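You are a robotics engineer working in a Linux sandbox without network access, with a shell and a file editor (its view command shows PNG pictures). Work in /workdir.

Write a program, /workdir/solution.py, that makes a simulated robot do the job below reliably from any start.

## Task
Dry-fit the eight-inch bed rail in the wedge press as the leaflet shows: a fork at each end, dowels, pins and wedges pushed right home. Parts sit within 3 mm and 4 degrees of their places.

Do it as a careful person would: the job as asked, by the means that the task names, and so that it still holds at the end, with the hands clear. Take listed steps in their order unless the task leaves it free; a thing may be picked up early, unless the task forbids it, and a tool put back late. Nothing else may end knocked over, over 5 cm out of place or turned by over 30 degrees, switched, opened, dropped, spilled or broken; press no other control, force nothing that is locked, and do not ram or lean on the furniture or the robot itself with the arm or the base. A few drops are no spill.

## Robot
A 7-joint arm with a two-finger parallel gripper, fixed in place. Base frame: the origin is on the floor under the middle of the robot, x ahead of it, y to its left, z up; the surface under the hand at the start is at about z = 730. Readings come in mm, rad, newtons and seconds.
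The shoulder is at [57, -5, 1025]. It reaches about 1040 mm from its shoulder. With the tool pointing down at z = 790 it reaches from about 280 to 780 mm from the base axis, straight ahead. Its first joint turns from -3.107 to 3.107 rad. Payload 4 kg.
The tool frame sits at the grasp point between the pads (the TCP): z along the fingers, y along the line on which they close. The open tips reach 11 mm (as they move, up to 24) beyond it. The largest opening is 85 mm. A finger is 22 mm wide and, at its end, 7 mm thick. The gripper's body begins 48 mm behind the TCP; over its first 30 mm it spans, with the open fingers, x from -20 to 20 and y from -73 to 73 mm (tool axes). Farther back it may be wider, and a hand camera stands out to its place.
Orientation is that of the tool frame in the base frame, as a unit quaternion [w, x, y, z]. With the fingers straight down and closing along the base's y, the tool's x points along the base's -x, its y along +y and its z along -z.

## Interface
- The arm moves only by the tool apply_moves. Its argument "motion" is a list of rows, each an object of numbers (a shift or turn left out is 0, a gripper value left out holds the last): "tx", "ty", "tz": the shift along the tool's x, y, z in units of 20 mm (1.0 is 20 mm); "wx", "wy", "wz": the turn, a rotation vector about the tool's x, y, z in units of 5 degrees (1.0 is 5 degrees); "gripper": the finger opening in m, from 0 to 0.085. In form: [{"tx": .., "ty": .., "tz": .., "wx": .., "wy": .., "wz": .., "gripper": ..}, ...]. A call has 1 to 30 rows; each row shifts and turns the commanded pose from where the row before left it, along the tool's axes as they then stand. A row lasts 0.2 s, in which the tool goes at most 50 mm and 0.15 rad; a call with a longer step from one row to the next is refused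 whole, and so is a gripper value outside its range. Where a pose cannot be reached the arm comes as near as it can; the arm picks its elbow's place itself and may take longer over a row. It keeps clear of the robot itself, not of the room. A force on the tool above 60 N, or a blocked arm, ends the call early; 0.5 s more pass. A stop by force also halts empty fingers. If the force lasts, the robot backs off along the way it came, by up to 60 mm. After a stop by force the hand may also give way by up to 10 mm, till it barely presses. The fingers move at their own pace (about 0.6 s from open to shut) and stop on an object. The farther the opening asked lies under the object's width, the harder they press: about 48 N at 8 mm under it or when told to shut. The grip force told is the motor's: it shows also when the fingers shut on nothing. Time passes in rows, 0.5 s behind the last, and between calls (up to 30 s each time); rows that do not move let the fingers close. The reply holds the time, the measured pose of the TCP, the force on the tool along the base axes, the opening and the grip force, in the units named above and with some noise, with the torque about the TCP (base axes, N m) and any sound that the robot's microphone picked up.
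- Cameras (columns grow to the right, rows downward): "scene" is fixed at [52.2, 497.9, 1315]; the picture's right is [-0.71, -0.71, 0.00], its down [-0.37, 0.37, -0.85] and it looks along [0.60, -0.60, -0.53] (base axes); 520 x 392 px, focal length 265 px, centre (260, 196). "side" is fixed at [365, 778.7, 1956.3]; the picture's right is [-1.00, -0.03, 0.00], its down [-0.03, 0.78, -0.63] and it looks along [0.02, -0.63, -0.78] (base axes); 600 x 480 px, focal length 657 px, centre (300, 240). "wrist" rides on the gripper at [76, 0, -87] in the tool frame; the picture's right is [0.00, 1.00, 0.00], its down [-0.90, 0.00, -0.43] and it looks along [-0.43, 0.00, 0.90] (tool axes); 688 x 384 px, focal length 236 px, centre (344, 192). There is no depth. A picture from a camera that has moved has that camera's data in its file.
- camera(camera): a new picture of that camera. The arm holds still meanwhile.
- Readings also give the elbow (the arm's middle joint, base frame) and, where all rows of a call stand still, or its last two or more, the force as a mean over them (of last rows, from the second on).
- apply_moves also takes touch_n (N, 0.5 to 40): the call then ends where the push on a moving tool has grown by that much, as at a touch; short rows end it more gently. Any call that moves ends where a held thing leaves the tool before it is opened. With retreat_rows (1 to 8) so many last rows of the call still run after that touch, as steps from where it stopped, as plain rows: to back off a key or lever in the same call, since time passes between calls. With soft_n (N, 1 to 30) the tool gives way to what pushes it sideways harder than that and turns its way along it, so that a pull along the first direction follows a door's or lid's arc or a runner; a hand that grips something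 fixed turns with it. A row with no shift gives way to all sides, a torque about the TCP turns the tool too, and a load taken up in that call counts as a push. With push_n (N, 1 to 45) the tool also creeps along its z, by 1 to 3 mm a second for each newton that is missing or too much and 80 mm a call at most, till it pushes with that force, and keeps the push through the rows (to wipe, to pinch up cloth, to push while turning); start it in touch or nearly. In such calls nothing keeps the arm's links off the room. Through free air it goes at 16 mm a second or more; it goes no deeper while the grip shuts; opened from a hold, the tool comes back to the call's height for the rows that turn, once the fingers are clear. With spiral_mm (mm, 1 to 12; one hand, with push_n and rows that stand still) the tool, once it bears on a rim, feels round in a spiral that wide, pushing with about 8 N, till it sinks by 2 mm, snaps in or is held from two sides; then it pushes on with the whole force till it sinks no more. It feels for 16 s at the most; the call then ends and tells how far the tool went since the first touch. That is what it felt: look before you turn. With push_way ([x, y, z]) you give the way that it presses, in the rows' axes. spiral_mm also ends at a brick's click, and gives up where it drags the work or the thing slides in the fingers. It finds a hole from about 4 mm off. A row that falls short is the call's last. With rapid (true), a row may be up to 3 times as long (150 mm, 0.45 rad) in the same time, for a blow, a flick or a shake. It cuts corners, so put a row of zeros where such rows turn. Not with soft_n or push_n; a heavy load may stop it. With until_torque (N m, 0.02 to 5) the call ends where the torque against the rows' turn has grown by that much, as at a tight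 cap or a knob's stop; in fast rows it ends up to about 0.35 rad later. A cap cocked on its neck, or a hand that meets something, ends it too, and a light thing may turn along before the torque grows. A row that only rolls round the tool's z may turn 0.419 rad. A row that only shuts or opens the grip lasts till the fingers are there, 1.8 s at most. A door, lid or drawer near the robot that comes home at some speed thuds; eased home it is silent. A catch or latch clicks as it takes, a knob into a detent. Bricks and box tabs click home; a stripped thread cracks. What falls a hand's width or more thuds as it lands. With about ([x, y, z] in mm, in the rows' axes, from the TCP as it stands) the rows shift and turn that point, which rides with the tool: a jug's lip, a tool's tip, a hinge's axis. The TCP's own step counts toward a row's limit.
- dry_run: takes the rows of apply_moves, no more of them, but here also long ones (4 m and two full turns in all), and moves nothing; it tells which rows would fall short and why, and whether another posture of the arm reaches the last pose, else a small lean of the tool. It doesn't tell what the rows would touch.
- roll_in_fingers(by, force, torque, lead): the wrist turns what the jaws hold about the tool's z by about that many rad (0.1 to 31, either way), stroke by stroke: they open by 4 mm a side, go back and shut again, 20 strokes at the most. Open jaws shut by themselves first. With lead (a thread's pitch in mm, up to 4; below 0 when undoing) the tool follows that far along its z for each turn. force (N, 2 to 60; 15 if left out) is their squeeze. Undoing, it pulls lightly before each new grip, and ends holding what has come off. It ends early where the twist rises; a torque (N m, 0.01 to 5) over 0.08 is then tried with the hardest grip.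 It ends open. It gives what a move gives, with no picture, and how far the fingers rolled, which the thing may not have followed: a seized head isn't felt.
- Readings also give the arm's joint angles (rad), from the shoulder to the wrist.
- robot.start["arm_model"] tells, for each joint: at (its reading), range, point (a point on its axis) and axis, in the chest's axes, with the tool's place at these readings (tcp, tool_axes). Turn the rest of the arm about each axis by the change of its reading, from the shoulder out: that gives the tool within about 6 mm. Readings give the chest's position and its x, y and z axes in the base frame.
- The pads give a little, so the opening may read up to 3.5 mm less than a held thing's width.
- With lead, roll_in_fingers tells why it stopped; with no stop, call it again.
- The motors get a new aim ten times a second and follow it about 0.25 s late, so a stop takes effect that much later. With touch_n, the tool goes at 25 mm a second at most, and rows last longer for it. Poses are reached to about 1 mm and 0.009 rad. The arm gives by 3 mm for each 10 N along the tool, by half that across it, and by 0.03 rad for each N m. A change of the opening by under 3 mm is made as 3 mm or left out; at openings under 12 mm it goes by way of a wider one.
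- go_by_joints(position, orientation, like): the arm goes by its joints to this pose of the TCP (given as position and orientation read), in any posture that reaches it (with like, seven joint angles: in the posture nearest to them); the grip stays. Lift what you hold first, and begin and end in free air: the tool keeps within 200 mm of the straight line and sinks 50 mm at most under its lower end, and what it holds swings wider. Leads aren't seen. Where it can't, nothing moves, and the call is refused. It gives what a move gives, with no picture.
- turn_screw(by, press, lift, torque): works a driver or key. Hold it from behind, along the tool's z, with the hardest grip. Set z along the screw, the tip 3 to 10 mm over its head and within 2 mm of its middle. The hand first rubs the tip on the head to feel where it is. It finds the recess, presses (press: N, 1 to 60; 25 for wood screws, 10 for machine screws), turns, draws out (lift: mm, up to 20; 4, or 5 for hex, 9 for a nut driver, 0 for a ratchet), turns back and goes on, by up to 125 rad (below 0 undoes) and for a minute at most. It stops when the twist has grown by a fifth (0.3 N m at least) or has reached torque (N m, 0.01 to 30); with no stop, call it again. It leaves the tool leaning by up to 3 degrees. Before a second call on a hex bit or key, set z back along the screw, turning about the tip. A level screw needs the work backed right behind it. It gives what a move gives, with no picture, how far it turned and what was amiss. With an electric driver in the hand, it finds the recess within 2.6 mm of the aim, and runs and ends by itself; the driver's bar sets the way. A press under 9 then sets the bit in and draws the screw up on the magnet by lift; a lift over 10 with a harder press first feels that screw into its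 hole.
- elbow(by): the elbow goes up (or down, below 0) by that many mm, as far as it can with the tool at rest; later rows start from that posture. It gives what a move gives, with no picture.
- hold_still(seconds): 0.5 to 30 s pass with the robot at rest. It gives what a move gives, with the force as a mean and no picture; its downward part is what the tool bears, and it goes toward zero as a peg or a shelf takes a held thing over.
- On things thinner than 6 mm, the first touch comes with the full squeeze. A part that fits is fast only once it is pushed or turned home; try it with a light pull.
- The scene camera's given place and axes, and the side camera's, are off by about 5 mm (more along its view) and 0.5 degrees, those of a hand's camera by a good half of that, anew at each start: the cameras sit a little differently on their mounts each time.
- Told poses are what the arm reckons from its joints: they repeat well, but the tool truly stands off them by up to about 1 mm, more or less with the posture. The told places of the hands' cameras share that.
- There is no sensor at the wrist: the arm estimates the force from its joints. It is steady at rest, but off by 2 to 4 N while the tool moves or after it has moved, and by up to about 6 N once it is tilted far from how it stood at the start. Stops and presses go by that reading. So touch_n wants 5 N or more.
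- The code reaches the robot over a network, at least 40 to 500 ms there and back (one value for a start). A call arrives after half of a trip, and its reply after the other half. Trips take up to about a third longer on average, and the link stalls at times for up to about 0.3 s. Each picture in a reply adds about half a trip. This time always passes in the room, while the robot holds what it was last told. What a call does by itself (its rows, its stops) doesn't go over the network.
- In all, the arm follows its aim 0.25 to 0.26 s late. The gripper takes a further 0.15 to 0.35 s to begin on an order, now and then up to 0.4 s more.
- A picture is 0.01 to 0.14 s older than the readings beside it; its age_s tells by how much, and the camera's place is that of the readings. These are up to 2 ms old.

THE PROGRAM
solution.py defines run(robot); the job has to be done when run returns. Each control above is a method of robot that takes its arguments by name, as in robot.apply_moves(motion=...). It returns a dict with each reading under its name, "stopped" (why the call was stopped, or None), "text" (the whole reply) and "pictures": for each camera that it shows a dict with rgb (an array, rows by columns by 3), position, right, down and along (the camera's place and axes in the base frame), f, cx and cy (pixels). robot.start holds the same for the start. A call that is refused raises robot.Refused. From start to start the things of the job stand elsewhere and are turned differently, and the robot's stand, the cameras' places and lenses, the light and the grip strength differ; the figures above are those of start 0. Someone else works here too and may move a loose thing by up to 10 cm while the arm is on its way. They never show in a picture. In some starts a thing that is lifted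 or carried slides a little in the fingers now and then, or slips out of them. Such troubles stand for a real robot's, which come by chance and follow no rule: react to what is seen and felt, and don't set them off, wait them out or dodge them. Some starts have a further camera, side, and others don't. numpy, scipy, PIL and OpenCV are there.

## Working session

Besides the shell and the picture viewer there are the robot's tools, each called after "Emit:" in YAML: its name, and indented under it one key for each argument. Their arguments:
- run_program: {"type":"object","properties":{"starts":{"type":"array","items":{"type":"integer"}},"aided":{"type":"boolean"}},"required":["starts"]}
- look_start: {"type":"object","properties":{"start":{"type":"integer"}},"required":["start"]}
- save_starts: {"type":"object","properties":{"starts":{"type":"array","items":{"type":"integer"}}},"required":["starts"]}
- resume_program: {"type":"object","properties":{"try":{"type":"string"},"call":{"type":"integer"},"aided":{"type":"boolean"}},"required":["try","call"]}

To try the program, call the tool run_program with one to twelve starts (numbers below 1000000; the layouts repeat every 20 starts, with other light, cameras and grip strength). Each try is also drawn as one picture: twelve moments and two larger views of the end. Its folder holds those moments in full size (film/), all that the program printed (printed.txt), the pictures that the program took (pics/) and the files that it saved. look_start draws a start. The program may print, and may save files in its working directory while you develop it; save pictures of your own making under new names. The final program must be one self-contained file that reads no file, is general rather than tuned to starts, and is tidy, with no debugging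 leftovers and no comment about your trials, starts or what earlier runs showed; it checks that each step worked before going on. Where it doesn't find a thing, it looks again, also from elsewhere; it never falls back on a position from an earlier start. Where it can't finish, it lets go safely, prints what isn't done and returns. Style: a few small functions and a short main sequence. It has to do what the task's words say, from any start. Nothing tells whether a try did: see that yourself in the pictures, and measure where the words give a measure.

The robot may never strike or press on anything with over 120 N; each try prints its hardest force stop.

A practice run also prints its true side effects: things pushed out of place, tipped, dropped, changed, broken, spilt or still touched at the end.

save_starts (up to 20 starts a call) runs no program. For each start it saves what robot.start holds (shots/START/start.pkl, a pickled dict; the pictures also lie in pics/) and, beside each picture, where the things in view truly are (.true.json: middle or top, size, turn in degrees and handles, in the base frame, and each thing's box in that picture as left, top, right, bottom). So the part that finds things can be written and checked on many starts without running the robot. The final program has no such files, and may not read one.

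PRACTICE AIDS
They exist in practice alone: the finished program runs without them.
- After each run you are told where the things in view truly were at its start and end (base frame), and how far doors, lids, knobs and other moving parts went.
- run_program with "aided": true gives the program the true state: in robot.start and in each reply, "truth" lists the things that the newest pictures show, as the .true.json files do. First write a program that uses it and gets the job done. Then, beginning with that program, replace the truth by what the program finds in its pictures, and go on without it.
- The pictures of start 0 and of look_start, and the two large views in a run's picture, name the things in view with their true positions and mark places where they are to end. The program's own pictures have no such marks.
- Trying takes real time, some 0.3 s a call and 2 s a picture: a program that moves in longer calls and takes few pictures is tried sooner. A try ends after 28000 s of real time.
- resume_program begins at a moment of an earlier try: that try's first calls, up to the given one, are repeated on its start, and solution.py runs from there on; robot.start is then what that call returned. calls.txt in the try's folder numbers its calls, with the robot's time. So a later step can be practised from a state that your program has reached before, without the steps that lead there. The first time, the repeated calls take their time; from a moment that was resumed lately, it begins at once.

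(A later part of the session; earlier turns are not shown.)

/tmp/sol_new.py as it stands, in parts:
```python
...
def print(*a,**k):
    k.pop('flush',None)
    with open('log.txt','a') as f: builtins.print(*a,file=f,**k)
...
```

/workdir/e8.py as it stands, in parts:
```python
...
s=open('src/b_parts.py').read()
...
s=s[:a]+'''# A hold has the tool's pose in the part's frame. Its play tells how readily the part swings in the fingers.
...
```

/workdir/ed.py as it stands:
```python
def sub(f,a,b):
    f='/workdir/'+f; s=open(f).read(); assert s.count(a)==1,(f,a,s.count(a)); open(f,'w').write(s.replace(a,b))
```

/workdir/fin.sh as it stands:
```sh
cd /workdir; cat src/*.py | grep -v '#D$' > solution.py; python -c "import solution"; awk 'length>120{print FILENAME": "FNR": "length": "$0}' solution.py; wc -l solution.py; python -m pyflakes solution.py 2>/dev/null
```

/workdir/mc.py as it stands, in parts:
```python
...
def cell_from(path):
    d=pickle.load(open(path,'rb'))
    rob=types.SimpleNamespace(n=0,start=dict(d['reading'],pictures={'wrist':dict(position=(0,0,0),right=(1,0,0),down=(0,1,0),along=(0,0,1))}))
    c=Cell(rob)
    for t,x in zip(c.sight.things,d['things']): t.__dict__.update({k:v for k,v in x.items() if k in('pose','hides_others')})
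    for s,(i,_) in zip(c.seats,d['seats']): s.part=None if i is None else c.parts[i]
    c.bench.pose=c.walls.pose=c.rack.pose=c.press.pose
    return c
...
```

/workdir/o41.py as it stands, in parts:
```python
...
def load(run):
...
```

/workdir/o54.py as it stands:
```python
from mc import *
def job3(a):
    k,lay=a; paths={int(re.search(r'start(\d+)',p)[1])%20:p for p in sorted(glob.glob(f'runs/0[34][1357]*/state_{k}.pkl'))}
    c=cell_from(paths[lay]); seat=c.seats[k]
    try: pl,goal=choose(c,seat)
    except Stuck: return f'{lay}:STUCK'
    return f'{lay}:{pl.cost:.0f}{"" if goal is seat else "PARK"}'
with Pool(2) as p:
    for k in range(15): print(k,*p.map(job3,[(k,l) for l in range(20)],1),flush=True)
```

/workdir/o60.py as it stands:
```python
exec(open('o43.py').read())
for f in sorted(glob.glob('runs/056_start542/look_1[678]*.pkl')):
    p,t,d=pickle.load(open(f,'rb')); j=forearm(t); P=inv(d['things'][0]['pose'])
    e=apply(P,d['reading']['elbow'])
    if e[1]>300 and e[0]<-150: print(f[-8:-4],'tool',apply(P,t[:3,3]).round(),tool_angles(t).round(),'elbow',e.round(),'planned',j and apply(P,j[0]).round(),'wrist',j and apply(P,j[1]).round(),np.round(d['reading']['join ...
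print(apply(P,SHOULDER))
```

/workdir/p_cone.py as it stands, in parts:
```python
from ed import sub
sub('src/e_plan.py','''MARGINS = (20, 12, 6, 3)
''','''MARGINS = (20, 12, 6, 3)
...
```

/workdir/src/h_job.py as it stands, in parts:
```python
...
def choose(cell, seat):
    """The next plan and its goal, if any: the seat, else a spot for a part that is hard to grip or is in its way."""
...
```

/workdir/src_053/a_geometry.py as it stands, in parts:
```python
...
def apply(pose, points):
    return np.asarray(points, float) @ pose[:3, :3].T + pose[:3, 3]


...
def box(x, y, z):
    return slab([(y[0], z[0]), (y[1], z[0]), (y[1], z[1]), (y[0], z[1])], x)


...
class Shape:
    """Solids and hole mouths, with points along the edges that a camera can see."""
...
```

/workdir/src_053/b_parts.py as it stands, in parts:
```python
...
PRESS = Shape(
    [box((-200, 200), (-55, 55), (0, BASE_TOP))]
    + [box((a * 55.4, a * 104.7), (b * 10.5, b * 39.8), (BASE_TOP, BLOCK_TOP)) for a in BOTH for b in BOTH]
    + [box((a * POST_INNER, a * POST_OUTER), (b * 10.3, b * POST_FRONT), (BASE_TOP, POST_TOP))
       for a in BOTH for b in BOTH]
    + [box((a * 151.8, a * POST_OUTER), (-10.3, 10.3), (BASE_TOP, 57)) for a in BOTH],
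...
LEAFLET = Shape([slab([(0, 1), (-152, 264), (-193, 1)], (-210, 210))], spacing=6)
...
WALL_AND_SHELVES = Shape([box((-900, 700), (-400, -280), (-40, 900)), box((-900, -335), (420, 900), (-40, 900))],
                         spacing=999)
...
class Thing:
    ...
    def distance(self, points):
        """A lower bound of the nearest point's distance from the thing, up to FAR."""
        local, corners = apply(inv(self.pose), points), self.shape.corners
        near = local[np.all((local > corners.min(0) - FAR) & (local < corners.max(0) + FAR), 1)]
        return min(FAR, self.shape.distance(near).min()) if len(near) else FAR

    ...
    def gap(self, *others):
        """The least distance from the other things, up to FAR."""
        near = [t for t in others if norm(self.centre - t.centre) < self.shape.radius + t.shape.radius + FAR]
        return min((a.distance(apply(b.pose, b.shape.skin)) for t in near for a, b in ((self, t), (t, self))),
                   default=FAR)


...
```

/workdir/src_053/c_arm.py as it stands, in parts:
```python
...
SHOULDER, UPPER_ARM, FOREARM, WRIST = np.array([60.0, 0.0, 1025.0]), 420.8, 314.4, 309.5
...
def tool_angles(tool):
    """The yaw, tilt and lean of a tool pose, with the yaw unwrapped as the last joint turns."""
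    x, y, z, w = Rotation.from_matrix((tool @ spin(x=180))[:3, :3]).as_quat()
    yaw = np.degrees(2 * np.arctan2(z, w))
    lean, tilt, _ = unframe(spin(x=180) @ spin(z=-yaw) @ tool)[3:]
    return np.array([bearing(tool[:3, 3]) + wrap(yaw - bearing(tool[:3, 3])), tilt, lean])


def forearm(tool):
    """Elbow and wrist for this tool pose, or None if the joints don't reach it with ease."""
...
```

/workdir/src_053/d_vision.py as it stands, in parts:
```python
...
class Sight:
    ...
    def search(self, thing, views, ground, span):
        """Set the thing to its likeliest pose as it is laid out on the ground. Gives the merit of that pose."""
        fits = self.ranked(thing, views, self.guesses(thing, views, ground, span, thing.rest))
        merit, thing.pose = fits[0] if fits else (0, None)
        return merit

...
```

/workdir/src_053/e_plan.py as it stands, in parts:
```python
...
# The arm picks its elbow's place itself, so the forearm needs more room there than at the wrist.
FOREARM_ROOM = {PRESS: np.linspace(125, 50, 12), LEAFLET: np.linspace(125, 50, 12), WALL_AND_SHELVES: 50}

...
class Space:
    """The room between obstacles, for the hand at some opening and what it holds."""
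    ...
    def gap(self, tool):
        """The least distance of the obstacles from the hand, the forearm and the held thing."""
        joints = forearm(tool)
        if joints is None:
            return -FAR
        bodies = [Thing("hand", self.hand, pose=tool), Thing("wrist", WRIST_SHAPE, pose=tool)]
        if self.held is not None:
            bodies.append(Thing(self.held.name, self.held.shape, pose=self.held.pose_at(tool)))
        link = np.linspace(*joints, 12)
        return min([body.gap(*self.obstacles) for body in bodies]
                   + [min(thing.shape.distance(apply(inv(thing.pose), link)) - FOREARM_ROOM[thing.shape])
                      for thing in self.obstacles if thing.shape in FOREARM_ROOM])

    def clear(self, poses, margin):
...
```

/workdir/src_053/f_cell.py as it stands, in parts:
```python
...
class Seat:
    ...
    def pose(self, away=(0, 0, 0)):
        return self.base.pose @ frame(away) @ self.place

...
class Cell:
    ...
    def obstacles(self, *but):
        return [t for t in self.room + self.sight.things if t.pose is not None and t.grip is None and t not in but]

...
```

```bash
cd /workdir && cat o43.py offl.py | head -80; python o60.py; ls runs | tail -20; cat mc.py
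```

```text
import glob,pickle,sys,os,types,cv2,numpy as np
src=''.join(open(f).read() for f in sorted(glob.glob('/workdir/src/*.py')))
src='\n'.join(l for l in src.split('\n') if not l.endswith('#D'))
exec(compile(src,'src','exec'),globals())
_p=print
exec(compile(open('dev.py').read().split('_look=Cell.look')[0].replace("def print(","def print2(")+'''
def first_views(run):
    L=[pickle.load(open(f,'rb')) for f in sorted(glob.glob(run+'/look_00[0123]*.pkl'))]
    return [View(p,t,85) for p,t,d in L if d['things'][2]['pose'] is None][-11:]
''','dev','exec'),globals())
def cell_at(run,n):
    p,t,d=pickle.load(open(f'runs/{run}/look_{n:04d}.pkl','rb'))
    r=types.SimpleNamespace(n=n,start=dict(d['reading'],pictures={'wrist':p})); c=Cell(r); restore(c,d); c.first_views=first_views('runs/'+run); return c
def views(run,a,b):
    out=[]
    for f in sorted(glob.glob(f'runs/{run}/look_*.pkl')):
        n=int(f[-8:-4])
        if a<=n<=b:
            p,t,d=pickle.load(open(f,'rb')); v=View(p,t,d['reading']['opening']); v.n=n; v.rgb=p['rgb']; v.truth=d.get('truth'); out.append(v)
    return out
def crops(c,V,place,half=60,scale=3,cols=4,out='v/t.png'):
    ims=[]
    for v in V:
        px=v.pixels(apply(inv(v.tool@c.sight.mount),place[None]))[0].astype(int)
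        im=cv2.copyMakeBorder(v.rgb[...,::-1],400,400,400,400,0); px=np.clip(px+400,half,np.array(im.shape[1::-1])-half)
        im=cv2.resize(im[px[1]-half:px[1]+half,px[0]-half:px[0]+half],None,fx=scale,fy=scale,interpolation=cv2.INTER_CUBIC); cv2.putText(im,str(v.n),(5,20),0,0.7,(0,255,255),2); ims.append(im)
    while len(ims)%cols: ims.append(ims[0]*0)
    cv2.imwrite(out,np.vstack([np.hstack(ims[i:i+cols]) for i in range(0,len(ims),cols)]))
# offline cell from the pictures of an unaided run
import glob,json,pickle,types,cv2,numpy as np
src=''.join(open(f).read() for f in sorted(glob.glob('/workdir/'+__import__('os').environ.get('SRC','src')+'/*.py')))
exec(compile(src,'src','exec'),globals())
np.set_printoptions(precision=2,suppress=True,linewidth=200)
TOLD=pickle.load(open('/workdir/runs/037_start202/state_0.pkl','rb'))['told']
def pic(run,n):
    p=json.load(open(f'/workdir/runs/{run}/pics/{n:03d}_wrist.json')); p['rgb']=cv2.imread(f'/workdir/runs/{run}/pics/{n:03d}_wrist.png')[...,::-1].copy(); return p
def numbers(run): return sorted(int(f.split('/')[-1].split('_')[0]) for f in glob.glob(f'/workdir/runs/{run}/pics/*_wrist.png'))
def make(run,first=None):
    ns=numbers(run)[4:15] if first is None else first
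    tool=camera_pose(pic(run,0))@inv(TOLD)
    rob=types.SimpleNamespace(n=0,start=dict(position=tool[:3,3],orientation=np.roll(Rotation.from_matrix(tool[:3,:3]).as_quat(),1),opening=85,pictures={'wrist':pic(run,0)}))
    c=Cell(rob); c.run=run
    views=[View(pic(run,n),camera_pose(pic(run,n))@inv(TOLD),85) for n in ns]
    c.sight.balance(views); c.sight.search(c.press,views,shift(300,-100,BENCH_Z),(500,700)); calibrate(c,views); calibrate(c,views); c.sight.balance(views)
    global find_press
    old=find_press; find_press=lambda cell: views
    survey(c); find_press=old
    return c
def view(c,n,opening=85):
    c.arm.robot.camera=lambda camera: {'pictures':{'wrist':pic(c.run,n)}}; c.arm.reading=dict(c.arm.reading,opening=opening)
    return c.look()
def seat_all(c,k):
    for s in c.seats[:k]:
        s.part=c.loose(s.kind)[0]; s.part.pose=s.pose()
1644 tool [-398.  182.  329.] [38.  0.  0.] elbow [-207.  430.  670.] planned [-174.  398.  674.] wrist [-398.  181.  639.] [-1.8   0.48 -0.36  1.23  0.16  1.47  2.12]
1647 tool [-478.  119.  330.] [-52.  -0.   0.] elbow [-252.  336.  606.] planned [-251.  332.  606.] wrist [-479.  119.  639.] [-1.6   0.74  0.02  0.73 -0.02  1.68  0.71]
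1651 tool [-477.  191.  173.] [38.  0.  0.] elbow [-285.  403.  616.] planned [-253.  363.  621.] wrist [-477.  191.  483.] [-1.87  0.71 -0.3   1.34  0.21  1.13  2.21]
1656 tool [-468.  199.  174.] [-52.  -0.   0.] elbow [-223.  338.  625.] planned [-247.  369.  628.] wrist [-469.  199.  483.] [-1.53  0.66  0.3   1.4  -0.2   1.11  0.96]
1660 tool [-460.  189.  174.] [-142.   -0.    0.] elbow [-200.  305.  617.] planned [-243.  365.  629.] wrist [-461.  190.  484.] [-1.38  0.69  0.53  1.41 -0.37  1.14 -0.51]
1665 tool [-470.  184.  173.] [-232.    0.   -0.] elbow [-221.  320.  617.] planned [-250.  359.  622.] wrist [-470.  183.  483.] [-1.48  0.7   0.36  1.35 -0.25  1.14 -2.17]
1670 tool [-498.  200.  170.] [-135.  -30.    0.] elbow [-387.  364.  477.] planned [-377.  347.  478.] wrist [-653.  201.  438.] [-1.91  1.13 -0.15  0.58 -0.14  1.9  -0.56]
1672 tool [-510.  190.   65.] [-135.  -30.   -0.] elbow [-406.  349.  414.] planned [-398.  334.  415.] wrist [-666.  190.  333.] [-1.89  1.29 -0.12  0.55 -0.14  1.77 -0.52]
1675 tool [-487.  190.   26.] [-135.  -30.    0.] elbow [-402.  349.  426.] planned [-392.  331.  427.] wrist [-641.  192.  294.] [-1.89  1.25 -0.12  0.76 -0.14  1.59 -0.5 ]
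1678 tool [-486.  190.   71.] [-135.  -30.    0.] elbow [-396.  356.  450.] planned [-384.  335.  451.] wrist [-641.  192.  339.] [-1.9   1.2  -0.15  0.75 -0.13  1.65 -0.53]
1686 tool [-455.   15.   71.] [ 0. 59. -0.] elbow [-429.  380.  379.] planned [-403.  330.  392.] wrist [-642.  202.  232.] [-1.98  1.38 -0.4   0.75 -0.59  1.4   2.06]
1695 tool [-485.  191.   77.] [-136.  -30.    0.] elbow [-366.  306.  452.] planned [-383.  336.  456.] wrist [-640.  194.  345.] [-1.75  1.18  0.32  0.77 -0.51  1.72 -0.36]
1697 tool [-484.  191.   43.] [-136.  -32.   -0.] elbow [-378.  305.  423.] planned [-394.  332.  425.] wrist [-649.  192.  306.] [-1.76  1.26  0.32  0.72 -0.52  1.72 -0.36]
1709 tool [-396.  182.  330.] [38.  0.  0.] elbow [-188.  414.  674.] planned [-173.  399.  674.] wrist [-397.  181.  639.] [-1.67  0.45 -0.14  1.24  0.06  1.46  2.21]
1712 tool [-476.  119.  330.] [-51.  -0.   0.] elbow [-238.  323.  608.] planned [-249.  333.  607.] wrist [-477.  119.  639.] [-1.53  0.73  0.21  0.75 -0.14  1.68  0.78]
1716 tool [-474.  192.  174.] [38.  0.  0.] elbow [-267.  383.  621.] planned [-252.  363.  622.] wrist [-475.  190.  484.] [-1.77  0.68 -0.13  1.35  0.09  1.12  2.3 ]
1720 tool [-465.  200.  175.] [-52.  -0.   0.] elbow [-226.  345.  628.] planned [-245.  369.  629.] wrist [-467.  199.  484.] [-1.56  0.65  0.25  1.41 -0.17  1.1   0.93]
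1724 tool [-458.  190.  175.] [-142.    0.   -0.] elbow [-202.  314.  622.] planned [-241.  365.  630.] wrist [-458.  190.  485.] [-1.41  0.67  0.47  1.42 -0.31  1.12 -0.55]
1729 tool [-466.  183.  174.] [-232.    0.    0.] elbow [-208.  306.  614.] planned [-247.  360.  623.] wrist [-466.  182.  484.] [-1.41  0.7   0.48  1.37 -0.33  1.15 -2.12]
1743 tool [-494.  200.  170.] [44. 30.  0.] elbow [-395.  384.  476.] planned [-375.  348.  484.] wrist [-649.  201.  438.] [-1.96  1.13 -0.36  0.6   0.02  1.87  2.5 ]
1745 tool [-507.  191.   66.] [44. 30.  0.] elbow [-414.  370.  417.] planned [-396.  335.  424.] wrist [-661.  192.  334.] [-1.95  1.28 -0.34  0.59  0.04  1.73  2.54]
1748 tool [-485.  190.   27.] [45. 30.  0.] elbow [-414.  370.  419.] planned [-391.  328.  427.] wrist [-640.  188.  295.] [-1.95  1.28 -0.34  0.75  0.05  1.59  2.55]
1751 tool [-486.  190.   72.] [45. 30.  0.] elbow [-407.  376.  443.] planned [-384.  334.  451.] wrist [-641.  190.  340.] [-1.95  1.22 -0.35  0.74  0.04  1.66  2.54]
1762 tool [-153.  175.   78.] [-179.  -52.    1.] elbow [-332.  406.  576.] planned [-305.  361.  580.] wrist [-328.  347.  267.] [-1.95  0.84 -0.2   2.22 -1.2   0.8  -0.15]
1772 tool [-487.  189.   80.] [46. 33.  0.] elbow [-406.  361.  429.] planned [-391.  333.  432.] wrist [-654.  188.  340.] [-1.92  1.25 -0.24  0.63 -0.06  1.76  2.58]
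1774 tool [-486.  190.   47.] [46. 33.  0.] elbow [-411.  358.  413.] planned [-396.  330.  417.] wrist [-653.  188.  307.] [-1.92  1.29 -0.24  0.65 -0.06  1.71  2.59]
1783 tool [-395.  183.  330.] [38. -0.  1.] elbow [-188.  416.  674.] planned [-171.  399.  675.] wrist [-394.  180.  639.] [-1.69  0.45 -0.17  1.24  0.08  1.46  2.2 ]
1786 tool [-475.  120.  330.] [-52.  -0.   0.] elbow [-239.  324.  608.] planned [-248.  333.  608.] wrist [-477.  120.  640.] [-1.54  0.73  0.19  0.75 -0.13  1.68  0.76]
1790 tool [-474.  192.  174.] [38.  0.  0.] elbow [-266.  384.  622.] planned [-251.  364.  623.] wrist [-474.  192.  483.] [-1.77  0.68 -0.12  1.35  0.08  1.11  2.31]
1794 tool [-464.  200.  174.] [-52.  -0.   0.] elbow [-225.  344.  628.] planned [-245.  370.  630.] wrist [-465.  200.  484.] [-1.55  0.65  0.26  1.42 -0.18  1.1   0.94]
1798 tool [-457.  190.  174.] [-142.   -0.    0.] elbow [-203.  314.  622.] planned [-241.  365.  630.] wrist [-458.  190.  483.] [-1.41  0.68  0.46  1.42 -0.32  1.12 -0.55]
1803 tool [-466.  183.  173.] [-232.    0.    0.] elbow [-207.  306.  614.] planned [-247.  360.  624.] wrist [-465.  182.  483.] [-1.4   0.7   0.49  1.37 -0.34  1.15 -2.11]
1809 tool [-495.  199.  170.] [-135.  -30.    0.] elbow [-386.  368.  481.] planned [-375.  347.  483.] wrist [-650.  201.  439.] [-1.92  1.12 -0.19  0.6  -0.11  1.88 -0.58]
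1811 tool [-507.  190.   66.] [-135.  -30.    0.] elbow [-408.  357.  419.] planned [-396.  334.  422.] wrist [-662.  191.  334.] [-1.91  1.27 -0.2   0.59 -0.08  1.74 -0.55]
1814 tool [-483.  190.   26.] [-135.  -30.    0.] elbow [-405.  358.  429.] planned [-390.  331.  432.] wrist [-637.  192.  295.] [-1.91  1.25 -0.2   0.78 -0.08  1.57 -0.54]
1817 tool [-483.  190.   71.] [-135.  -30.    0.] elbow [-397.  361.  453.] planned [-382.  335.  455.] wrist [-637.  192.  339.] [-1.91  1.19 -0.2   0.77 -0.09  1.64 -0.55]
1826 tool [-456.   15.   70.] [ 0. 59. -0.] elbow [-430.  380.  374.] planned [-405.  331.  387.] wrist [-644.  203.  228.] [-1.98  1.39 -0.39  0.74 -0.6   1.42  2.06]
1828 tool [-453.   14.   43.] [ 1. 59. -0.] elbow [-432.  376.  354.] planned [-408.  328.  369.] wrist [-642.  202.  202.] [-1.98  1.44 -0.39  0.72 -0.6   1.4   2.09]
1829 tool [-451.   14.   40.] [ 1. 59. -0.] elbow [-432.  376.  354.] planned [-407.  328.  369.] wrist [-640.  201.  199.] [-1.98  1.44 -0.39  0.72 -0.6   1.4   2.09]
[-43.03 524.64 294.34]
049_start501
049_start502
049_start503
049_start504
049_start505
049_start506
049_start507
049_start508
049_start509
049_start510
049_start511
050_start507
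051_start507
052_start527
052_start528
053_start542
053_start547
054_start548
055_start548
056_start542
import sys,time,glob,re
from offl import *
from multiprocessing import Pool
def cell_from(path):
    d=pickle.load(open(path,'rb'))
    rob=types.SimpleNamespace(n=0,start=dict(d['reading'],pictures={'wrist':dict(position=(0,0,0),right=(1,0,0),down=(0,1,0),along=(0,0,1))}))
    c=Cell(rob)
    for t,x in zip(c.sight.things,d['things']): t.__dict__.update({k:v for k,v in x.items() if k in('pose','hides_others')})
    for s,(i,_) in zip(c.seats,d['seats']): s.part=None if i is None else c.parts[i]
    c.bench.pose=c.walls.pose=c.rack.pose=c.press.pose
    return c
K={'dowel':(1,6),'fork':(8,9),'batten':(10,10),'pin':(11,12),'wedge':(13,14)}
def job(a):
    kind,li,seed=a; rng=np.random.default_rng(seed); k=rng.integers(K[kind][0],K[kind][1]+1)
    paths={int(re.search(r'start(\d+)',p)[1])%20:p for p in sorted(glob.glob(f'runs/03[157]*/state_{k}.pkl'))}
    lay=rng.choice(list(paths)); c=cell_from(paths[lay]); seat=c.seats[k]
    parts=c.loose(kind); part=parts[rng.integers(len(parts))]
    for p in parts:
        if p is not part: c.parts.remove(p)
    at=apply(inv(c.press.pose),part.centre); rest=part.lies[li]; mid=apply(rest,part.shape.middle)*(1,1,0)
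    to=apply(inv(c.press.pose),apply(seat.pose(),part.shape.middle))
    while True:
        xy=at[:2]+(to-at)[:2]*rng.uniform(0,1)**3+rng.normal(size=2)*55
        part.pose=c.press.pose@frame((*xy,0),(0,0,rng.uniform(0,360)))@frame(-mid)@rest
        if part.gap(*[t for t in c.obstacles(part) if t.name!='bench'])>0.5 and xy[1]<225 and xy[0]<420: break
    start=unframe(inv(c.press.pose)@part.pose@inv(rest)@frame(mid)); t=time.time(); n=0
    try:
        for n in range(5):
            plan,goal=choose(c,seat)
            if plan is None:
                t1=time.time(); w=max(drags(c,part),key=lambda w:w[0],default=None)
                print('   drag',seed,lay,start[[0,1,5]].round(),w and (round(w[0]),(c.press.pose[:3,:3].T@w[2][:3,3]).round()),round(time.time()-t1),flush=True)
                if w is None: raise Stuck
                part.pose=w[2]@part.pose; continue
            if goal is seat: break
            plan.part.pose=goal.pose()
            if kind=='batten' and 0.4<abs(goal.pose()[2,2])<0.9: plan.part.pose=goal.pose()@inv(part.uprights[1])@shift(y=-4)
        else: n=-2
    except Stuck: n=-1-n*10
    return lay,n,start[[0,1,5]].round(),round(time.time()-t)
if __name__=='__main__':
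    kind=sys.argv[1]; N=int(sys.argv[2])
    for li in map(int,sys.argv[3:]):
        with Pool(int(__import__('os').cpu_count())) as p: R=p.map(job,[(kind,li,s) for s in range(N)],1)
        print(kind,li,dict(collections.Counter(r[1] for r in R)),'max t',max(r[3] for r in R))
        print('   ',' '.join(f'{r[0]}:{r[2].astype(int).tolist()}' for r in R if r[1]<0),flush=True)
```

View /workdir/start0/pics/000_side.png

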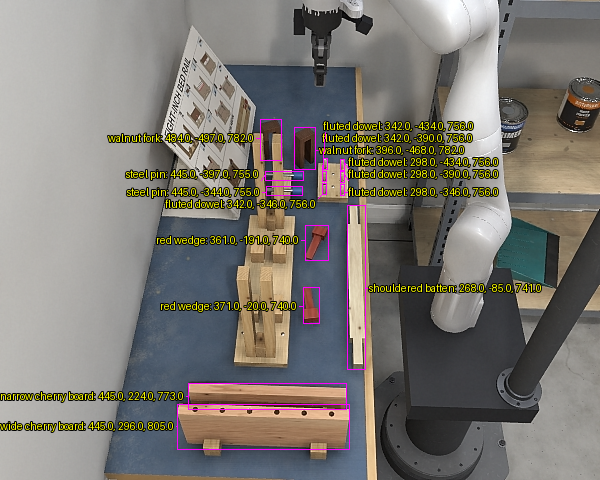

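```bash
cd /workdir && cat > o61.py <<'E'
exec(open('o43.py').read())
SH=Shape([box((-900, -335), (420, 900), (-40, 900))],spacing=999)
for run in sorted(glob.glob('runs/04[34578]*')):
    fs=sorted(glob.glob(run+'/look_*.pkl'))
    if len(fs)<20: continue
    press=pickle.load(open(fs[-1],'rb'))[2]['things'][0]['pose']; P=inv(press); R=[]
    for i,f in enumerate(fs):
        p,t,d=pickle.load(open(f,'rb')); j=forearm(t)
        if j is None: continue
        R.append((SH.distance(apply(P,[j[0]]))[0],SH.distance(apply(P,[d['reading']['elbow']]))[0],i,apply(P,t[:3,3]).round(),tool_angles(t)[1].round()))
    a=min(R,key=lambda r:r[0]); b=min(R,key=lambda r:r[1]); s=min(R[:15],key=lambda r:r[0])
    print(run[5:],int(run.split('start')[1])%20,'sh',apply(P,SHOULDER).round(),'survey',round(s[0]),'planned',round(a[0]),round(a[1]),a[2],a[3],a[4],'real',round(b[1]),round(b[0]),b[2])
E
python o61.py 2>&1 | tail -50
```

```text
043_start412 12 sh [-43. 525. 295.] survey 181 planned 98 120 30 [-298.  136.   93.] -20.0 real 103 124 37
043_start414 14 sh [ 15. 357. 295.] survey 244 planned 179 227 81 [-421.   78.  331.] 0.0 real 208 244 4
043_start420 0 sh [ 65. 407. 295.] survey 247 planned 133 156 67 [-244.  115.   27.] -30.0 real 122 151 37
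043_start423 3 sh [ 58. 524. 294.] survey 261 planned 137 157 31 [-284.  128.   51.] -20.0 real 143 141 25
044_start414 14 sh [ 15. 357. 295.] survey 258 planned 123 162 17 [-536.  222.  330.] 0.0 real 120 163 33
045_start424 4 sh [  7. 425. 295.] survey 221 planned 129 160 30 [-299.  135.   93.] -20.0 real 136 151 37
045_start425 5 sh [-43. 474. 295.] survey 185 planned 107 123 37 [-299.  135.   92.] -20.0 real 113 132 63
045_start426 6 sh [-35. 457. 295.] survey 194 planned 112 138 105 [-426.  152.  143.] 0.0 real 111 146 60
045_start427 7 sh [ 15. 407. 295.] survey 229 planned 137 171 30 [-299.  135.   92.] -20.0 real 146 158 37
045_start428 8 sh [115. 507. 295.] survey 306 planned 147 168 70 [-436.  120.   98.] 0.0 real 168 147 70
045_start429 9 sh [ 57. 476. 297.] survey 254 planned 132 126 31 [-285.  127.   49.] -20.0 real 126 132 31
045_start430 10 sh [115. 357. 295.] survey 283 planned 168 202 30 [-299.  136.   93.] -20.0 real 201 191 37
045_start431 11 sh [ 15. 407. 295.] survey 228 planned 137 188 30 [-299.  135.   92.] -20.0 real 120 159 37
045_start432 12 sh [-42. 524. 294.] survey 180 planned 97 123 30 [-299.  135.   92.] -20.0 real 109 123 37
045_start433 13 sh [ 65. 407. 295.] survey 248 planned 144 166 33 [-299.  136.   93.] -20.0 real 156 168 40
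045_start434 14 sh [ 15. 357. 295.] survey 244 planned 159 160 30 [-298.  135.   92.] -20.0 real 160 162 32
045_start435 15 sh [ 65. 357. 295.] survey 259 planned 158 207 30 [-299.  135.   93.] -20.0 real 185 177 37
047_start456 16 sh [ 65. 407. 295.] survey 247 planned 144 152 30 [-298.  136.   93.] -20.0 real 146 167 37
047_start457 17 sh [158. 574. 295.] survey 334 planned 187 186 30 [-300.  136.   93.] -20.0 real 186 187 30
047_start458 18 sh [ 65. 457. 296.] survey 255 planned 135 142 31 [-285.  127.   51.] -20.0 real 142 135 31
047_start459 19 sh [-43. 524. 294.] survey 180 planned 97 135 32 [-299.  135.   93.] -20.0 real 114 104 57
047_start460 0 sh [ 65. 407. 296.] survey 247 planned 144 185 30 [-300.  135.   92.] -20.0 real 152 166 37
047_start461 1 sh [  7. 425. 294.] survey 220 planned 128 177 30 [-299.  135.   92.] -20.0 real 112 150 37
047_start462 2 sh [-42. 525. 295.] survey 180 planned 96 118 30 [-299.  135.   92.] -20.0 real 107 124 37
047_start463 3 sh [ 58. 524. 295.] survey 260 planned 137 136 31 [-286.  127.   51.] -19.0 real 136 137 31
047_start469 9 sh [ 57. 474. 295.] survey 252 planned 133 135 31 [-284.  128.   50.] -20.0 real 135 133 31
047_start471 11 sh [ 15. 407. 295.] survey 230 planned 136 185 30 [-299.  135.   93.] -20.0 real 154 158 37
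048_start478 18 sh [ 65. 457. 295.] survey 255 planned 135 163 31 [-286.  128.   51.] -20.0 real 155 171 37
048_start481 1 sh [  8. 425. 295.] survey 221 planned 129 176 30 [-299.  135.   92.] -20.0 real 151 151 37
048_start482 2 sh [-43. 524. 295.] survey 180 planned 97 115 30 [-299.  135.   92.] -20.0 real 78 139 64
048_start487 7 sh [ 15. 407. 295.] survey 230 planned 137 173 30 [-299.  135.   93.] -20.0 real 148 159 37
```

```bash
cd /workdir && rm -rf src_056 && cp -r src src_056 && python - <<'E'
from ed import sub
sub('src/e_plan.py','FOREARM_ROOM = {PRESS: np.linspace(125, 50, 12), LEAFLET: np.linspace(125, 50, 12), WALL_AND_SHELVES: 50}',
 'FOREARM_ROOM, TALL = np.linspace(125, 50, 12), (PRESS, LEAFLET, WALL_AND_SHELVES)')
sub('src/e_plan.py','''- FOREARM_ROOM[thing.shape])
                      for thing in self.obstacles if thing.shape in FOREARM_ROOM])''','''- FOREARM_ROOM)
                      for thing in self.obstacles if thing.shape in TALL])''')
E
time python o54.py > a.txt; cat a.txt
```

```text
0 0:1 1:1 2:1 3:1 4:1 5:1 6:1 7:1 8:1 9:1 10:1 11:1 12:1 13:1 14:1 15:1 16:1 17:1 18:1 19:1
1 0:30 1:30 2:31 3:30 4:30 5:30 6:30 7:30 8:30 9:30 10:30 11:30 12:29 13:29 14:30 15:30 16:30 17:33 18:30 19:32
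2 0:28 1:29 2:29 3:29 4:29 5:27 6:29 7:28 8:28 9:28 10:28 11:28 12:29 13:28 14:28 15:28 16:28 17:28 18:28 19:29
3 0:10 1:10 2:15 3:10 4:10 5:9 6:10 7:10 8:10 9:10 10:10 11:10 12:15 13:10 14:10 15:10 16:10 17:10 18:10 19:15
4 0:9 1:9 2:14 3:9 4:9 5:21 6:9 7:9 8:9 9:9 10:9 11:9 12:14 13:9 14:9 15:9 16:9 17:9 18:9 19:15
5 0:13 1:13 2:22 3:13 4:13 5:13 6:13 7:13 8:13 9:13 10:12 11:13 12:22 13:13 14:13 15:13 16:13 17:13 18:13 19:22
6 0:13 1:13 2:30 3:13 4:13 5:48PARK 6:13 7:13 8:13 9:13 10:13 11:15 12:28 13:13 14:13 15:13 16:13 17:13 18:13 19:30
7 0:1 1:25 2:1 3:1 4:1 5:1 6:1 7:1 8:1 9:1 10:1 11:2 12:2 13:1 14:1 15:1 16:1 17:1 18:15 19:1
8 0:1 1:1 2:1 3:6 4:22 5:1 6:1 7:12 8:1 9:1 10:1 11:20 12:24 13:1 14:1 15:7 16:1 17:11 18:12 19:1
9 0:1 1:1 2:1 3:6 4:1 5:1 6:11 7:1 8:14 9:1 10:1 11:1 12:1 13:1 14:1 15:1 16:1 17:14 18:1 19:1
10 0:20 1:9 2:3 3:3 4:3 5:3 6:12 7:21 8:7 9:4 10:12 11:23 12:3 13:12 14:24 15:24 16:13 17:2 18:3 19:10
11 0:17 1:17 2:16 3:16 4:17 5:16 6:16 7:17 8:16 9:16 10:17 11:17 12:16 13:17 14:17 15:17 16:17 17:16 18:16 19:16
12 0:17 1:17 2:16 3:18 4:17 5:16 6:16 7:17 8:17 9:18 10:17 11:17 12:16 13:17 14:17 15:18 16:17 17:17 18:17 19:17
13 0:4 1:34 2:4 3:3 4:19 5:4 6:5 7:5 8:6 9:30 10:4 11:2 12:16 13:21PARK 14:17 15:4 16:5 17:17 18:17 19:5
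14 0:20 1:8PARK 2:6 3:1PARK 4:2PARK 5:7 6:6 7:2PARK 8:20 9:2PARK 10:4 11:3 12:2PARK 13:1PARK 14:2PARK 15:11PARK 16:21 17:13PARK 18:27 19:25PARK
real	4m6.848s
user	7m50.258s
sys	0m0.334s
```

```bash
cd /workdir && cat > o62.py <<'E'
from mc import *
SH=Shape([box((-900, -335), (420, 900), (-40, 900))],spacing=999)
def job3(lay):
    k=1; paths={int(re.search(r'start(\d+)',p)[1])%20:p for p in sorted(glob.glob(f'runs/0[34][1357]*/state_{k}.pkl'))}
    c=cell_from(paths[lay]); out=[]
    for seat in c.seats[1:]:
        for _ in range(3):
            pl,goal=choose(c,seat)
            if pl is None: out.append('NONE'); break
            tool=pl.pose@pl.hold.tool; e=SH.distance(apply(inv(c.press.pose),[forearm(tool)[0]]))[0]
            sp=Space(c.obstacles(pl.part),pl.hold.opening)
            out.append(f'{pl.cost:.0f}{"" if goal is seat else "P"}(t{tool_angles(tool)[1]:.0f},o{pl.hold.opening-pl.hold.width:.0f},e{e:.0f},g{sp.gap(tool):.0f})')
            pl.part.pose=goal.pose()
            if goal is seat: seat.part=pl.part; break
    return f'{lay}: '+' '.join(out)
with Pool(2) as p:
    for r in p.map(job3,[2,12,19,5,6,1,4,0],1): print(r)
E
python o62.py; SRC=src_056 python o62.py
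```

```text
2: 31(t-10,o14,e136,g6) 29(t-20,o14,e186,g5) 15(t10,o14,e140,g8) 14(t0,o14,e131,g6) 22(t10,o14,e147,g5) 30(t10,o14,e128,g3) 1(t0,o14,e482,g19) 1(t0,o14,e144,g18) 1(t0,o14,e199,g30) 3(t-0,o14,e340,g8) 16(t0,o14,e168,g8) 16(t0,o14,e171,g8) 4(t0,o14,e208,g7) 6(t-0,o14,e417,g7)
12: 29(t-10,o14,e136,g6) 29(t-20,o14,e186,g5) 15(t10,o14,e141,g8) 14(t-0,o14,e130,g5) 22(t10,o14,e147,g5) 28(t10,o14,e129,g4) 2(t0,o14,e344,g17) 24(t-0,o7,e160,g3) 1(t-0,o14,e201,g30) 3(t0,o14,e332,g8) 16(t-0,o14,e171,g8) 16(t-0,o14,e168,g8) 16(t-10,o14,e402,g5) 33(t10,o7,e244,g1)
19: 32(t-20,o14,e164,g5) 29(t-20,o14,e186,g5) 15(t10,o14,e140,g8) 15(t0,o14,e130,g5) 22(t10,o14,e147,g5) 30(t10,o14,e128,g3) 1(t-0,o14,e482,g19) 1(t0,o14,e153,g28) 1(t0,o14,e193,g30) 10(t-0,o14,e319,g5) 16(t-0,o14,e170,g8) 17(t-0,o14,e168,g8) 5(t-0,o14,e328,g7) 25P(t-15,o12,e162,g4) 2(t-0,o14,e255,g8)
5: 30(t-20,o14,e166,g6) 29(t-20,o14,e211,g5) 14(t-0,o14,e132,g6) 9(t-0,o14,e155,g7) 13(t-0,o14,e152,g6) 21(t-10,o14,e159,g6) 1(t-0,o14,e484,g19) 1(t-0,o14,e164,g18) 1(t-0,o14,e221,g30) 3(t-0,o14,e292,g8) 16(t-0,o14,e196,g8) 16(t-0,o14,e206,g8) 4(t0,o14,e406,g7) 7(t-0,o14,e271,g6)
6: 30(t-20,o14,e173,g6) 29(t-20,o14,e219,g5) 10(t-0,o14,e140,g7) 9(t0,o14,e163,g7) 13(t0,o14,e160,g6) 23(t10,o14,e158,g5) 1(t0,o14,e489,g19) 1(t0,o14,e193,g29) 11(t20,o14,e141,g16) 12(t-10,o14,e376,g6) 16(t0,o14,e205,g8) 16(t0,o14,e213,g8) 5(t0,o14,e188,g7) 6(t-0,o14,e341,g7)
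1: 30(t-20,o14,e184,g6) 29(t-20,o14,e232,g5) 10(t-0,o14,e151,g7) 9(t-0,o14,e175,g7) 13(t-0,o14,e148,g6) 13(t-0,o14,e172,g6) 27(t-10,o7,e422,g9) 1(t-0,o14,e248,g14) 1(t0,o14,e199,g30) 13(t-10,o14,e458,g6) 17(t-0,o14,e213,g8) 17(t-0,o14,e217,g8) 34(t10,o7,e383,g2) 8P(t0,o14,e330,g8) 3(t-0,o14,e256,g8)
4: 30(t-20,o14,e185,g6) 29(t-20,o14,e232,g5) 10(t0,o14,e151,g7) 9(t-0,o14,e175,g7) 13(t-0,o14,e148,g6) 13(t-0,o14,e172,g6) 1(t0,o14,e509,g19) 22(t-0,o7,e176,g3) 1(t-0,o14,e214,g30) 3(t-0,o14,e334,g7) 17(t0,o14,e218,g8) 17(t0,o14,e227,g8) 19(t0,o14,e421,g3) 2P(t-0,o14,e289,g15) 2(t0,o14,e350,g8)
0: 30(t-20,o14,e189,g6) 28(t-20,o14,e151,g6) 10(t0,o14,e167,g7) 9(t0,o14,e180,g7) 13(t-0,o14,e153,g6) 13(t0,o14,e178,g6) 1(t0,o14,e536,g19) 1(t0,o14,e195,g30) 1(t-0,o14,e246,g30) 20(t-20,o14,e227,g5) 17(t0,o14,e223,g8) 17(t0,o14,e231,g8) 4(t-0,o14,e245,g7) 20(t-10,o14,e456,g3)
2: 30(t-20,o14,e141,g6) 28(t-20,o14,e107,g6) 9(t0,o14,e123,g7) 9(t0,o14,e131,g7) 13(t0,o14,e128,g6) 13(t0,o14,e105,g6) 1(t0,o14,e482,g19) 1(t0,o14,e144,g18) 1(t0,o14,e199,g30) 3(t-0,o14,e340,g8) 16(t0,o14,e168,g8) 16(t0,o14,e171,g8) 4(t0,o14,e208,g7) 6(t-0,o14,e417,g7)
12: 29(t-10,o14,e136,g6) 28(t-20,o14,e107,g6) 9(t-0,o14,e124,g7) 9(t-0,o14,e130,g7) 13(t-0,o14,e128,g6) 13(t-0,o14,e105,g6) 2(t0,o14,e344,g17) 24(t-0,o7,e160,g3) 1(t-0,o14,e201,g30) 3(t0,o14,e332,g8) 16(t-0,o14,e171,g8) 16(t-0,o14,e168,g8) 16(t-10,o14,e402,g5) 33(t10,o7,e244,g1)
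19: 30(t-20,o14,e141,g6) 28(t-20,o14,e106,g6) 9(t-0,o14,e123,g7) 9(t0,o14,e130,g7) 13(t-0,o14,e128,g6) 13(t-0,o14,e105,g6) 1(t-0,o14,e482,g19) 1(t0,o14,e153,g30) 1(t0,o14,e193,g30) 10(t-0,o14,e319,g5) 16(t-0,o14,e170,g8) 17(t-0,o14,e168,g8) 5(t-0,o14,e328,g7) 25P(t-15,o12,e162,g4) 2(t-0,o14,e255,g8)
5: 30(t-20,o14,e166,g6) 28(t-20,o14,e131,g6) 9(t-0,o14,e132,g7) 9(t-0,o14,e155,g7) 13(t-0,o14,e129,g6) 13(t-0,o14,e152,g6) 1(t-0,o14,e484,g19) 1(t-0,o14,e164,g18) 1(t-0,o14,e221,g30) 3(t-0,o14,e292,g8) 16(t-0,o14,e196,g8) 16(t-0,o14,e206,g8) 4(t0,o14,e406,g7) 7(t-0,o14,e271,g6)
6: 30(t-20,o14,e173,g6) 28(t-20,o14,e138,g6) 10(t-0,o14,e140,g7) 9(t0,o14,e163,g7) 13(t0,o14,e136,g6) 13(t0,o14,e160,g6) 1(t0,o14,e489,g19) 1(t0,o14,e193,g29) 1(t0,o14,e126,g30) 12(t-10,o14,e376,g6) 16(t0,o14,e205,g8) 16(t0,o14,e213,g8) 5(t0,o14,e188,g7) 6(t-0,o14,e341,g7)
1: 30(t-20,o14,e184,g6) 28(t-20,o14,e148,g6) 10(t-0,o14,e151,g7) 9(t-0,o14,e175,g7) 13(t-0,o14,e148,g6) 13(t-0,o14,e172,g6) 27(t-10,o7,e422,g9) 1(t-0,o14,e248,g14) 1(t0,o14,e199,g30) 13(t-10,o14,e458,g6) 17(t-0,o14,e213,g8) 17(t-0,o14,e217,g8) 34(t10,o7,e383,g2) 8P(t0,o14,e330,g8) 3(t-0,o14,e256,g8)
4: 30(t-20,o14,e185,g6) 28(t-20,o14,e148,g6) 10(t0,o14,e151,g7) 9(t-0,o14,e175,g7) 13(t-0,o14,e148,g6) 13(t-0,o14,e172,g6) 1(t0,o14,e509,g19) 22(t-0,o7,e176,g3) 1(t-0,o14,e214,g30) 3(t-0,o14,e334,g7) 17(t0,o14,e218,g8) 17(t0,o14,e227,g8) 19(t0,o14,e421,g3) 2P(t-0,o14,e289,g15) 2(t0,o14,e350,g8)
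0: 30(t-20,o14,e189,g6) 28(t-20,o14,e151,g6) 10(t0,o14,e167,g7) 9(t0,o14,e180,g7) 13(t-0,o14,e153,g6) 13(t0,o14,e178,g6) 1(t0,o14,e536,g19) 1(t0,o14,e195,g30) 1(t-0,o14,e246,g30) 20(t-20,o14,e227,g5) 17(t0,o14,e223,g8) 17(t0,o14,e231,g8) 4(t-0,o14,e245,g7) 20(t-10,o14,e456,g3)
```

```bash
cd /workdir && for r in 100 112; do rm -rf src_t; cp -r src_056 src_t; sed -i "s/WALL_AND_SHELVES: 50}/WALL_AND_SHELVES: np.linspace($r, 50, 12)}/" src_t/e_plan.py; echo $r; SRC=src_t python o62.py | cut -c1-200; done
```

```text
100
2: 30(t-20,o14,e141,g6) 29(t-20,o14,e186,g5) 9(t0,o14,e123,g7) 9(t0,o14,e131,g7) 13(t0,o14,e128,g6) 15(t0,o14,e105,g5) 1(t0,o14,e482,g19) 1(t0,o14,e144,g18) 1(t0,o14,e199,g30) 3(t-0,o14,e340,g8) 16(t0
12: 29(t-10,o14,e136,g6) 29(t-20,o14,e186,g5) 9(t-0,o14,e124,g7) 9(t-0,o14,e130,g7) 13(t-0,o14,e128,g6) 15(t-0,o14,e105,g5) 2(t0,o14,e344,g17) 24(t-0,o7,e160,g3) 1(t-0,o14,e201,g30) 3(t0,o14,e332,g8) 
19: 30(t-20,o14,e141,g6) 29(t-10,o14,e120,g6) 9(t-0,o14,e123,g7) 9(t0,o14,e130,g7) 13(t-0,o14,e128,g6) 16(t0,o14,e105,g5) 1(t-0,o14,e482,g19) 1(t0,o14,e153,g30) 1(t0,o14,e193,g30) 10(t-0,o14,e319,g5) 
5: 30(t-20,o14,e166,g6) 28(t-20,o14,e131,g6) 9(t-0,o14,e132,g7) 9(t-0,o14,e155,g7) 13(t-0,o14,e129,g6) 13(t-0,o14,e152,g6) 1(t-0,o14,e484,g19) 1(t-0,o14,e164,g18) 1(t-0,o14,e221,g30) 3(t-0,o14,e292,g8
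6: 30(t-20,o14,e173,g6) 28(t-20,o14,e138,g6) 10(t-0,o14,e140,g7) 9(t0,o14,e163,g7) 13(t0,o14,e136,g6) 13(t0,o14,e160,g6) 1(t0,o14,e489,g19) 1(t0,o14,e193,g29) 1(t0,o14,e126,g26) 12(t-10,o14,e376,g6) 1
1: 30(t-20,o14,e184,g6) 28(t-20,o14,e148,g6) 10(t-0,o14,e151,g7) 9(t-0,o14,e175,g7) 13(t-0,o14,e148,g6) 13(t-0,o14,e172,g6) 27(t-10,o7,e422,g9) 1(t-0,o14,e248,g14) 1(t0,o14,e199,g30) 13(t-10,o14,e458,
4: 30(t-20,o14,e185,g6) 28(t-20,o14,e148,g6) 10(t0,o14,e151,g7) 9(t-0,o14,e175,g7) 13(t-0,o14,e148,g6) 13(t-0,o14,e172,g6) 1(t0,o14,e509,g19) 22(t-0,o7,e176,g3) 1(t-0,o14,e214,g30) 3(t-0,o14,e334,g7) 
0: 30(t-20,o14,e189,g6) 28(t-20,o14,e151,g6) 10(t0,o14,e167,g7) 9(t0,o14,e180,g7) 13(t-0,o14,e153,g6) 13(t0,o14,e178,g6) 1(t0,o14,e536,g19) 1(t0,o14,e195,g30) 1(t-0,o14,e246,g30) 20(t-20,o14,e227,g5) 
112
2: 30(t-20,o14,e141,g6) 29(t-20,o14,e186,g5) 9(t0,o14,e123,g7) 9(t0,o14,e131,g7) 17(t0,o14,e128,g5) 21(t-10,o14,e134,g6) 1(t0,o14,e482,g19) 1(t0,o14,e144,g18) 1(t0,o14,e199,g30) 3(t-0,o14,e340,g8) 16(
12: 29(t-10,o14,e136,g6) 29(t-20,o14,e186,g5) 9(t-0,o14,e124,g7) 9(t-0,o14,e130,g7) 16(t-0,o14,e128,g5) 21(t-10,o14,e134,g6) 2(t0,o14,e344,g17) 24(t-0,o7,e160,g3) 1(t-0,o14,e201,g30) 3(t0,o14,e332,g8)
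19: 30(t-20,o14,e141,g6) 29(t-10,o14,e120,g6) 9(t-0,o14,e123,g7) 9(t0,o14,e130,g7) 18(t0,o14,e128,g5) 21(t-10,o14,e134,g6) 1(t-0,o14,e482,g19) 1(t0,o14,e153,g30) 1(t0,o14,e193,g30) 10(t-0,o14,e319,g5)
5: 30(t-20,o14,e166,g6) 29(t-20,o14,e211,g5) 9(t-0,o14,e132,g7) 9(t-0,o14,e155,g7) 13(t-0,o14,e152,g6) 13(t-0,o14,e129,g6) 1(t-0,o14,e484,g19) 1(t-0,o14,e164,g18) 1(t-0,o14,e221,g30) 3(t-0,o14,e292,g8
6: 30(t-20,o14,e173,g6) 29(t-20,o14,e219,g5) 10(t-0,o14,e140,g7) 9(t0,o14,e163,g7) 13(t0,o14,e136,g6) 13(t0,o14,e160,g6) 1(t0,o14,e489,g19) 1(t0,o14,e193,g29) 6(t10,o14,e129,g17) 12(t-10,o14,e376,g6) 
1: 30(t-20,o14,e184,g6) 28(t-20,o14,e148,g6) 10(t-0,o14,e151,g7) 9(t-0,o14,e175,g7) 13(t-0,o14,e148,g6) 13(t-0,o14,e172,g6) 27(t-10,o7,e422,g9) 1(t-0,o14,e248,g14) 1(t0,o14,e199,g30) 13(t-10,o14,e458,
4: 30(t-20,o14,e185,g6) 28(t-20,o14,e148,g6) 10(t0,o14,e151,g7) 9(t-0,o14,e175,g7) 13(t-0,o14,e148,g6) 13(t-0,o14,e172,g6) 1(t0,o14,e509,g19) 22(t-0,o7,e176,g3) 1(t-0,o14,e214,g30) 3(t-0,o14,e334,g7) 
0: 30(t-20,o14,e189,g6) 28(t-20,o14,e151,g6) 10(t0,o14,e167,g7) 9(t0,o14,e180,g7) 13(t-0,o14,e153,g6) 13(t0,o14,e178,g6) 1(t0,o14,e536,g19) 1(t0,o14,e195,g30) 1(t-0,o14,e246,g30) 20(t-20,o14,e227,g5) 
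```

```bash
cd /workdir && rm -rf src src_t && cp -r src_056 src && python - <<'E'
from ed import sub
sub('src/e_plan.py','FOREARM_ROOM = {PRESS: np.linspace(125, 50, 12), LEAFLET: np.linspace(125, 50, 12), WALL_AND_SHELVES: 50}',
 '''ELBOW_ROOM, WRIST_ROOM = {PRESS: 125, LEAFLET: 125, WALL_AND_SHELVES: 112}, 50''')
sub('src/e_plan.py','''                   + [min(thing.shape.distance(apply(inv(thing.pose), link)) - FOREARM_ROOM[thing.shape])
                      for thing in self.obstacles if thing.shape in FOREARM_ROOM])''','''                   + [min(thing.shape.distance(apply(inv(thing.pose), link))
                          - np.linspace(ELBOW_ROOM[thing.shape], WRIST_ROOM, len(link)))
                      for thing in self.obstacles if thing.shape in ELBOW_ROOM])''')
E
(time python mc.py wedge 30 0 1 2; python mc.py fork 20 1) 2>&1 | grep -v '^   drag' | tail -20
```

```text
wedge 0 {0: 23, 1: 7} max t 3
    
wedge 1 {2: 23, 1: 6, -2: 1} max t 20
    6:[-156, 164, 119]
wedge 2 {2: 12, 1: 5, 3: 12, 4: 1} max t 29
    

real	6m33.660s
user	12m41.124s
sys	0m0.329s
fork 1 {2: 8, 1: 12} max t 13
    
```

```bash
cd /workdir && sh fin.sh; grep -n '#D' solution.py | head; grep -n 'print(' solution.py; cp solution.py final_057.py; rm -rf src_057; cp -r src src_057
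```

```text
1570 solution.py
1545:            print(f"Trying again: {trouble}.")
1566:        print(f"Stopped: {reason}. Not fitted: {', '.join(seat.kind for seat in left)}.")
1570:        print(f"The hand is not clear: {reason}.")
```

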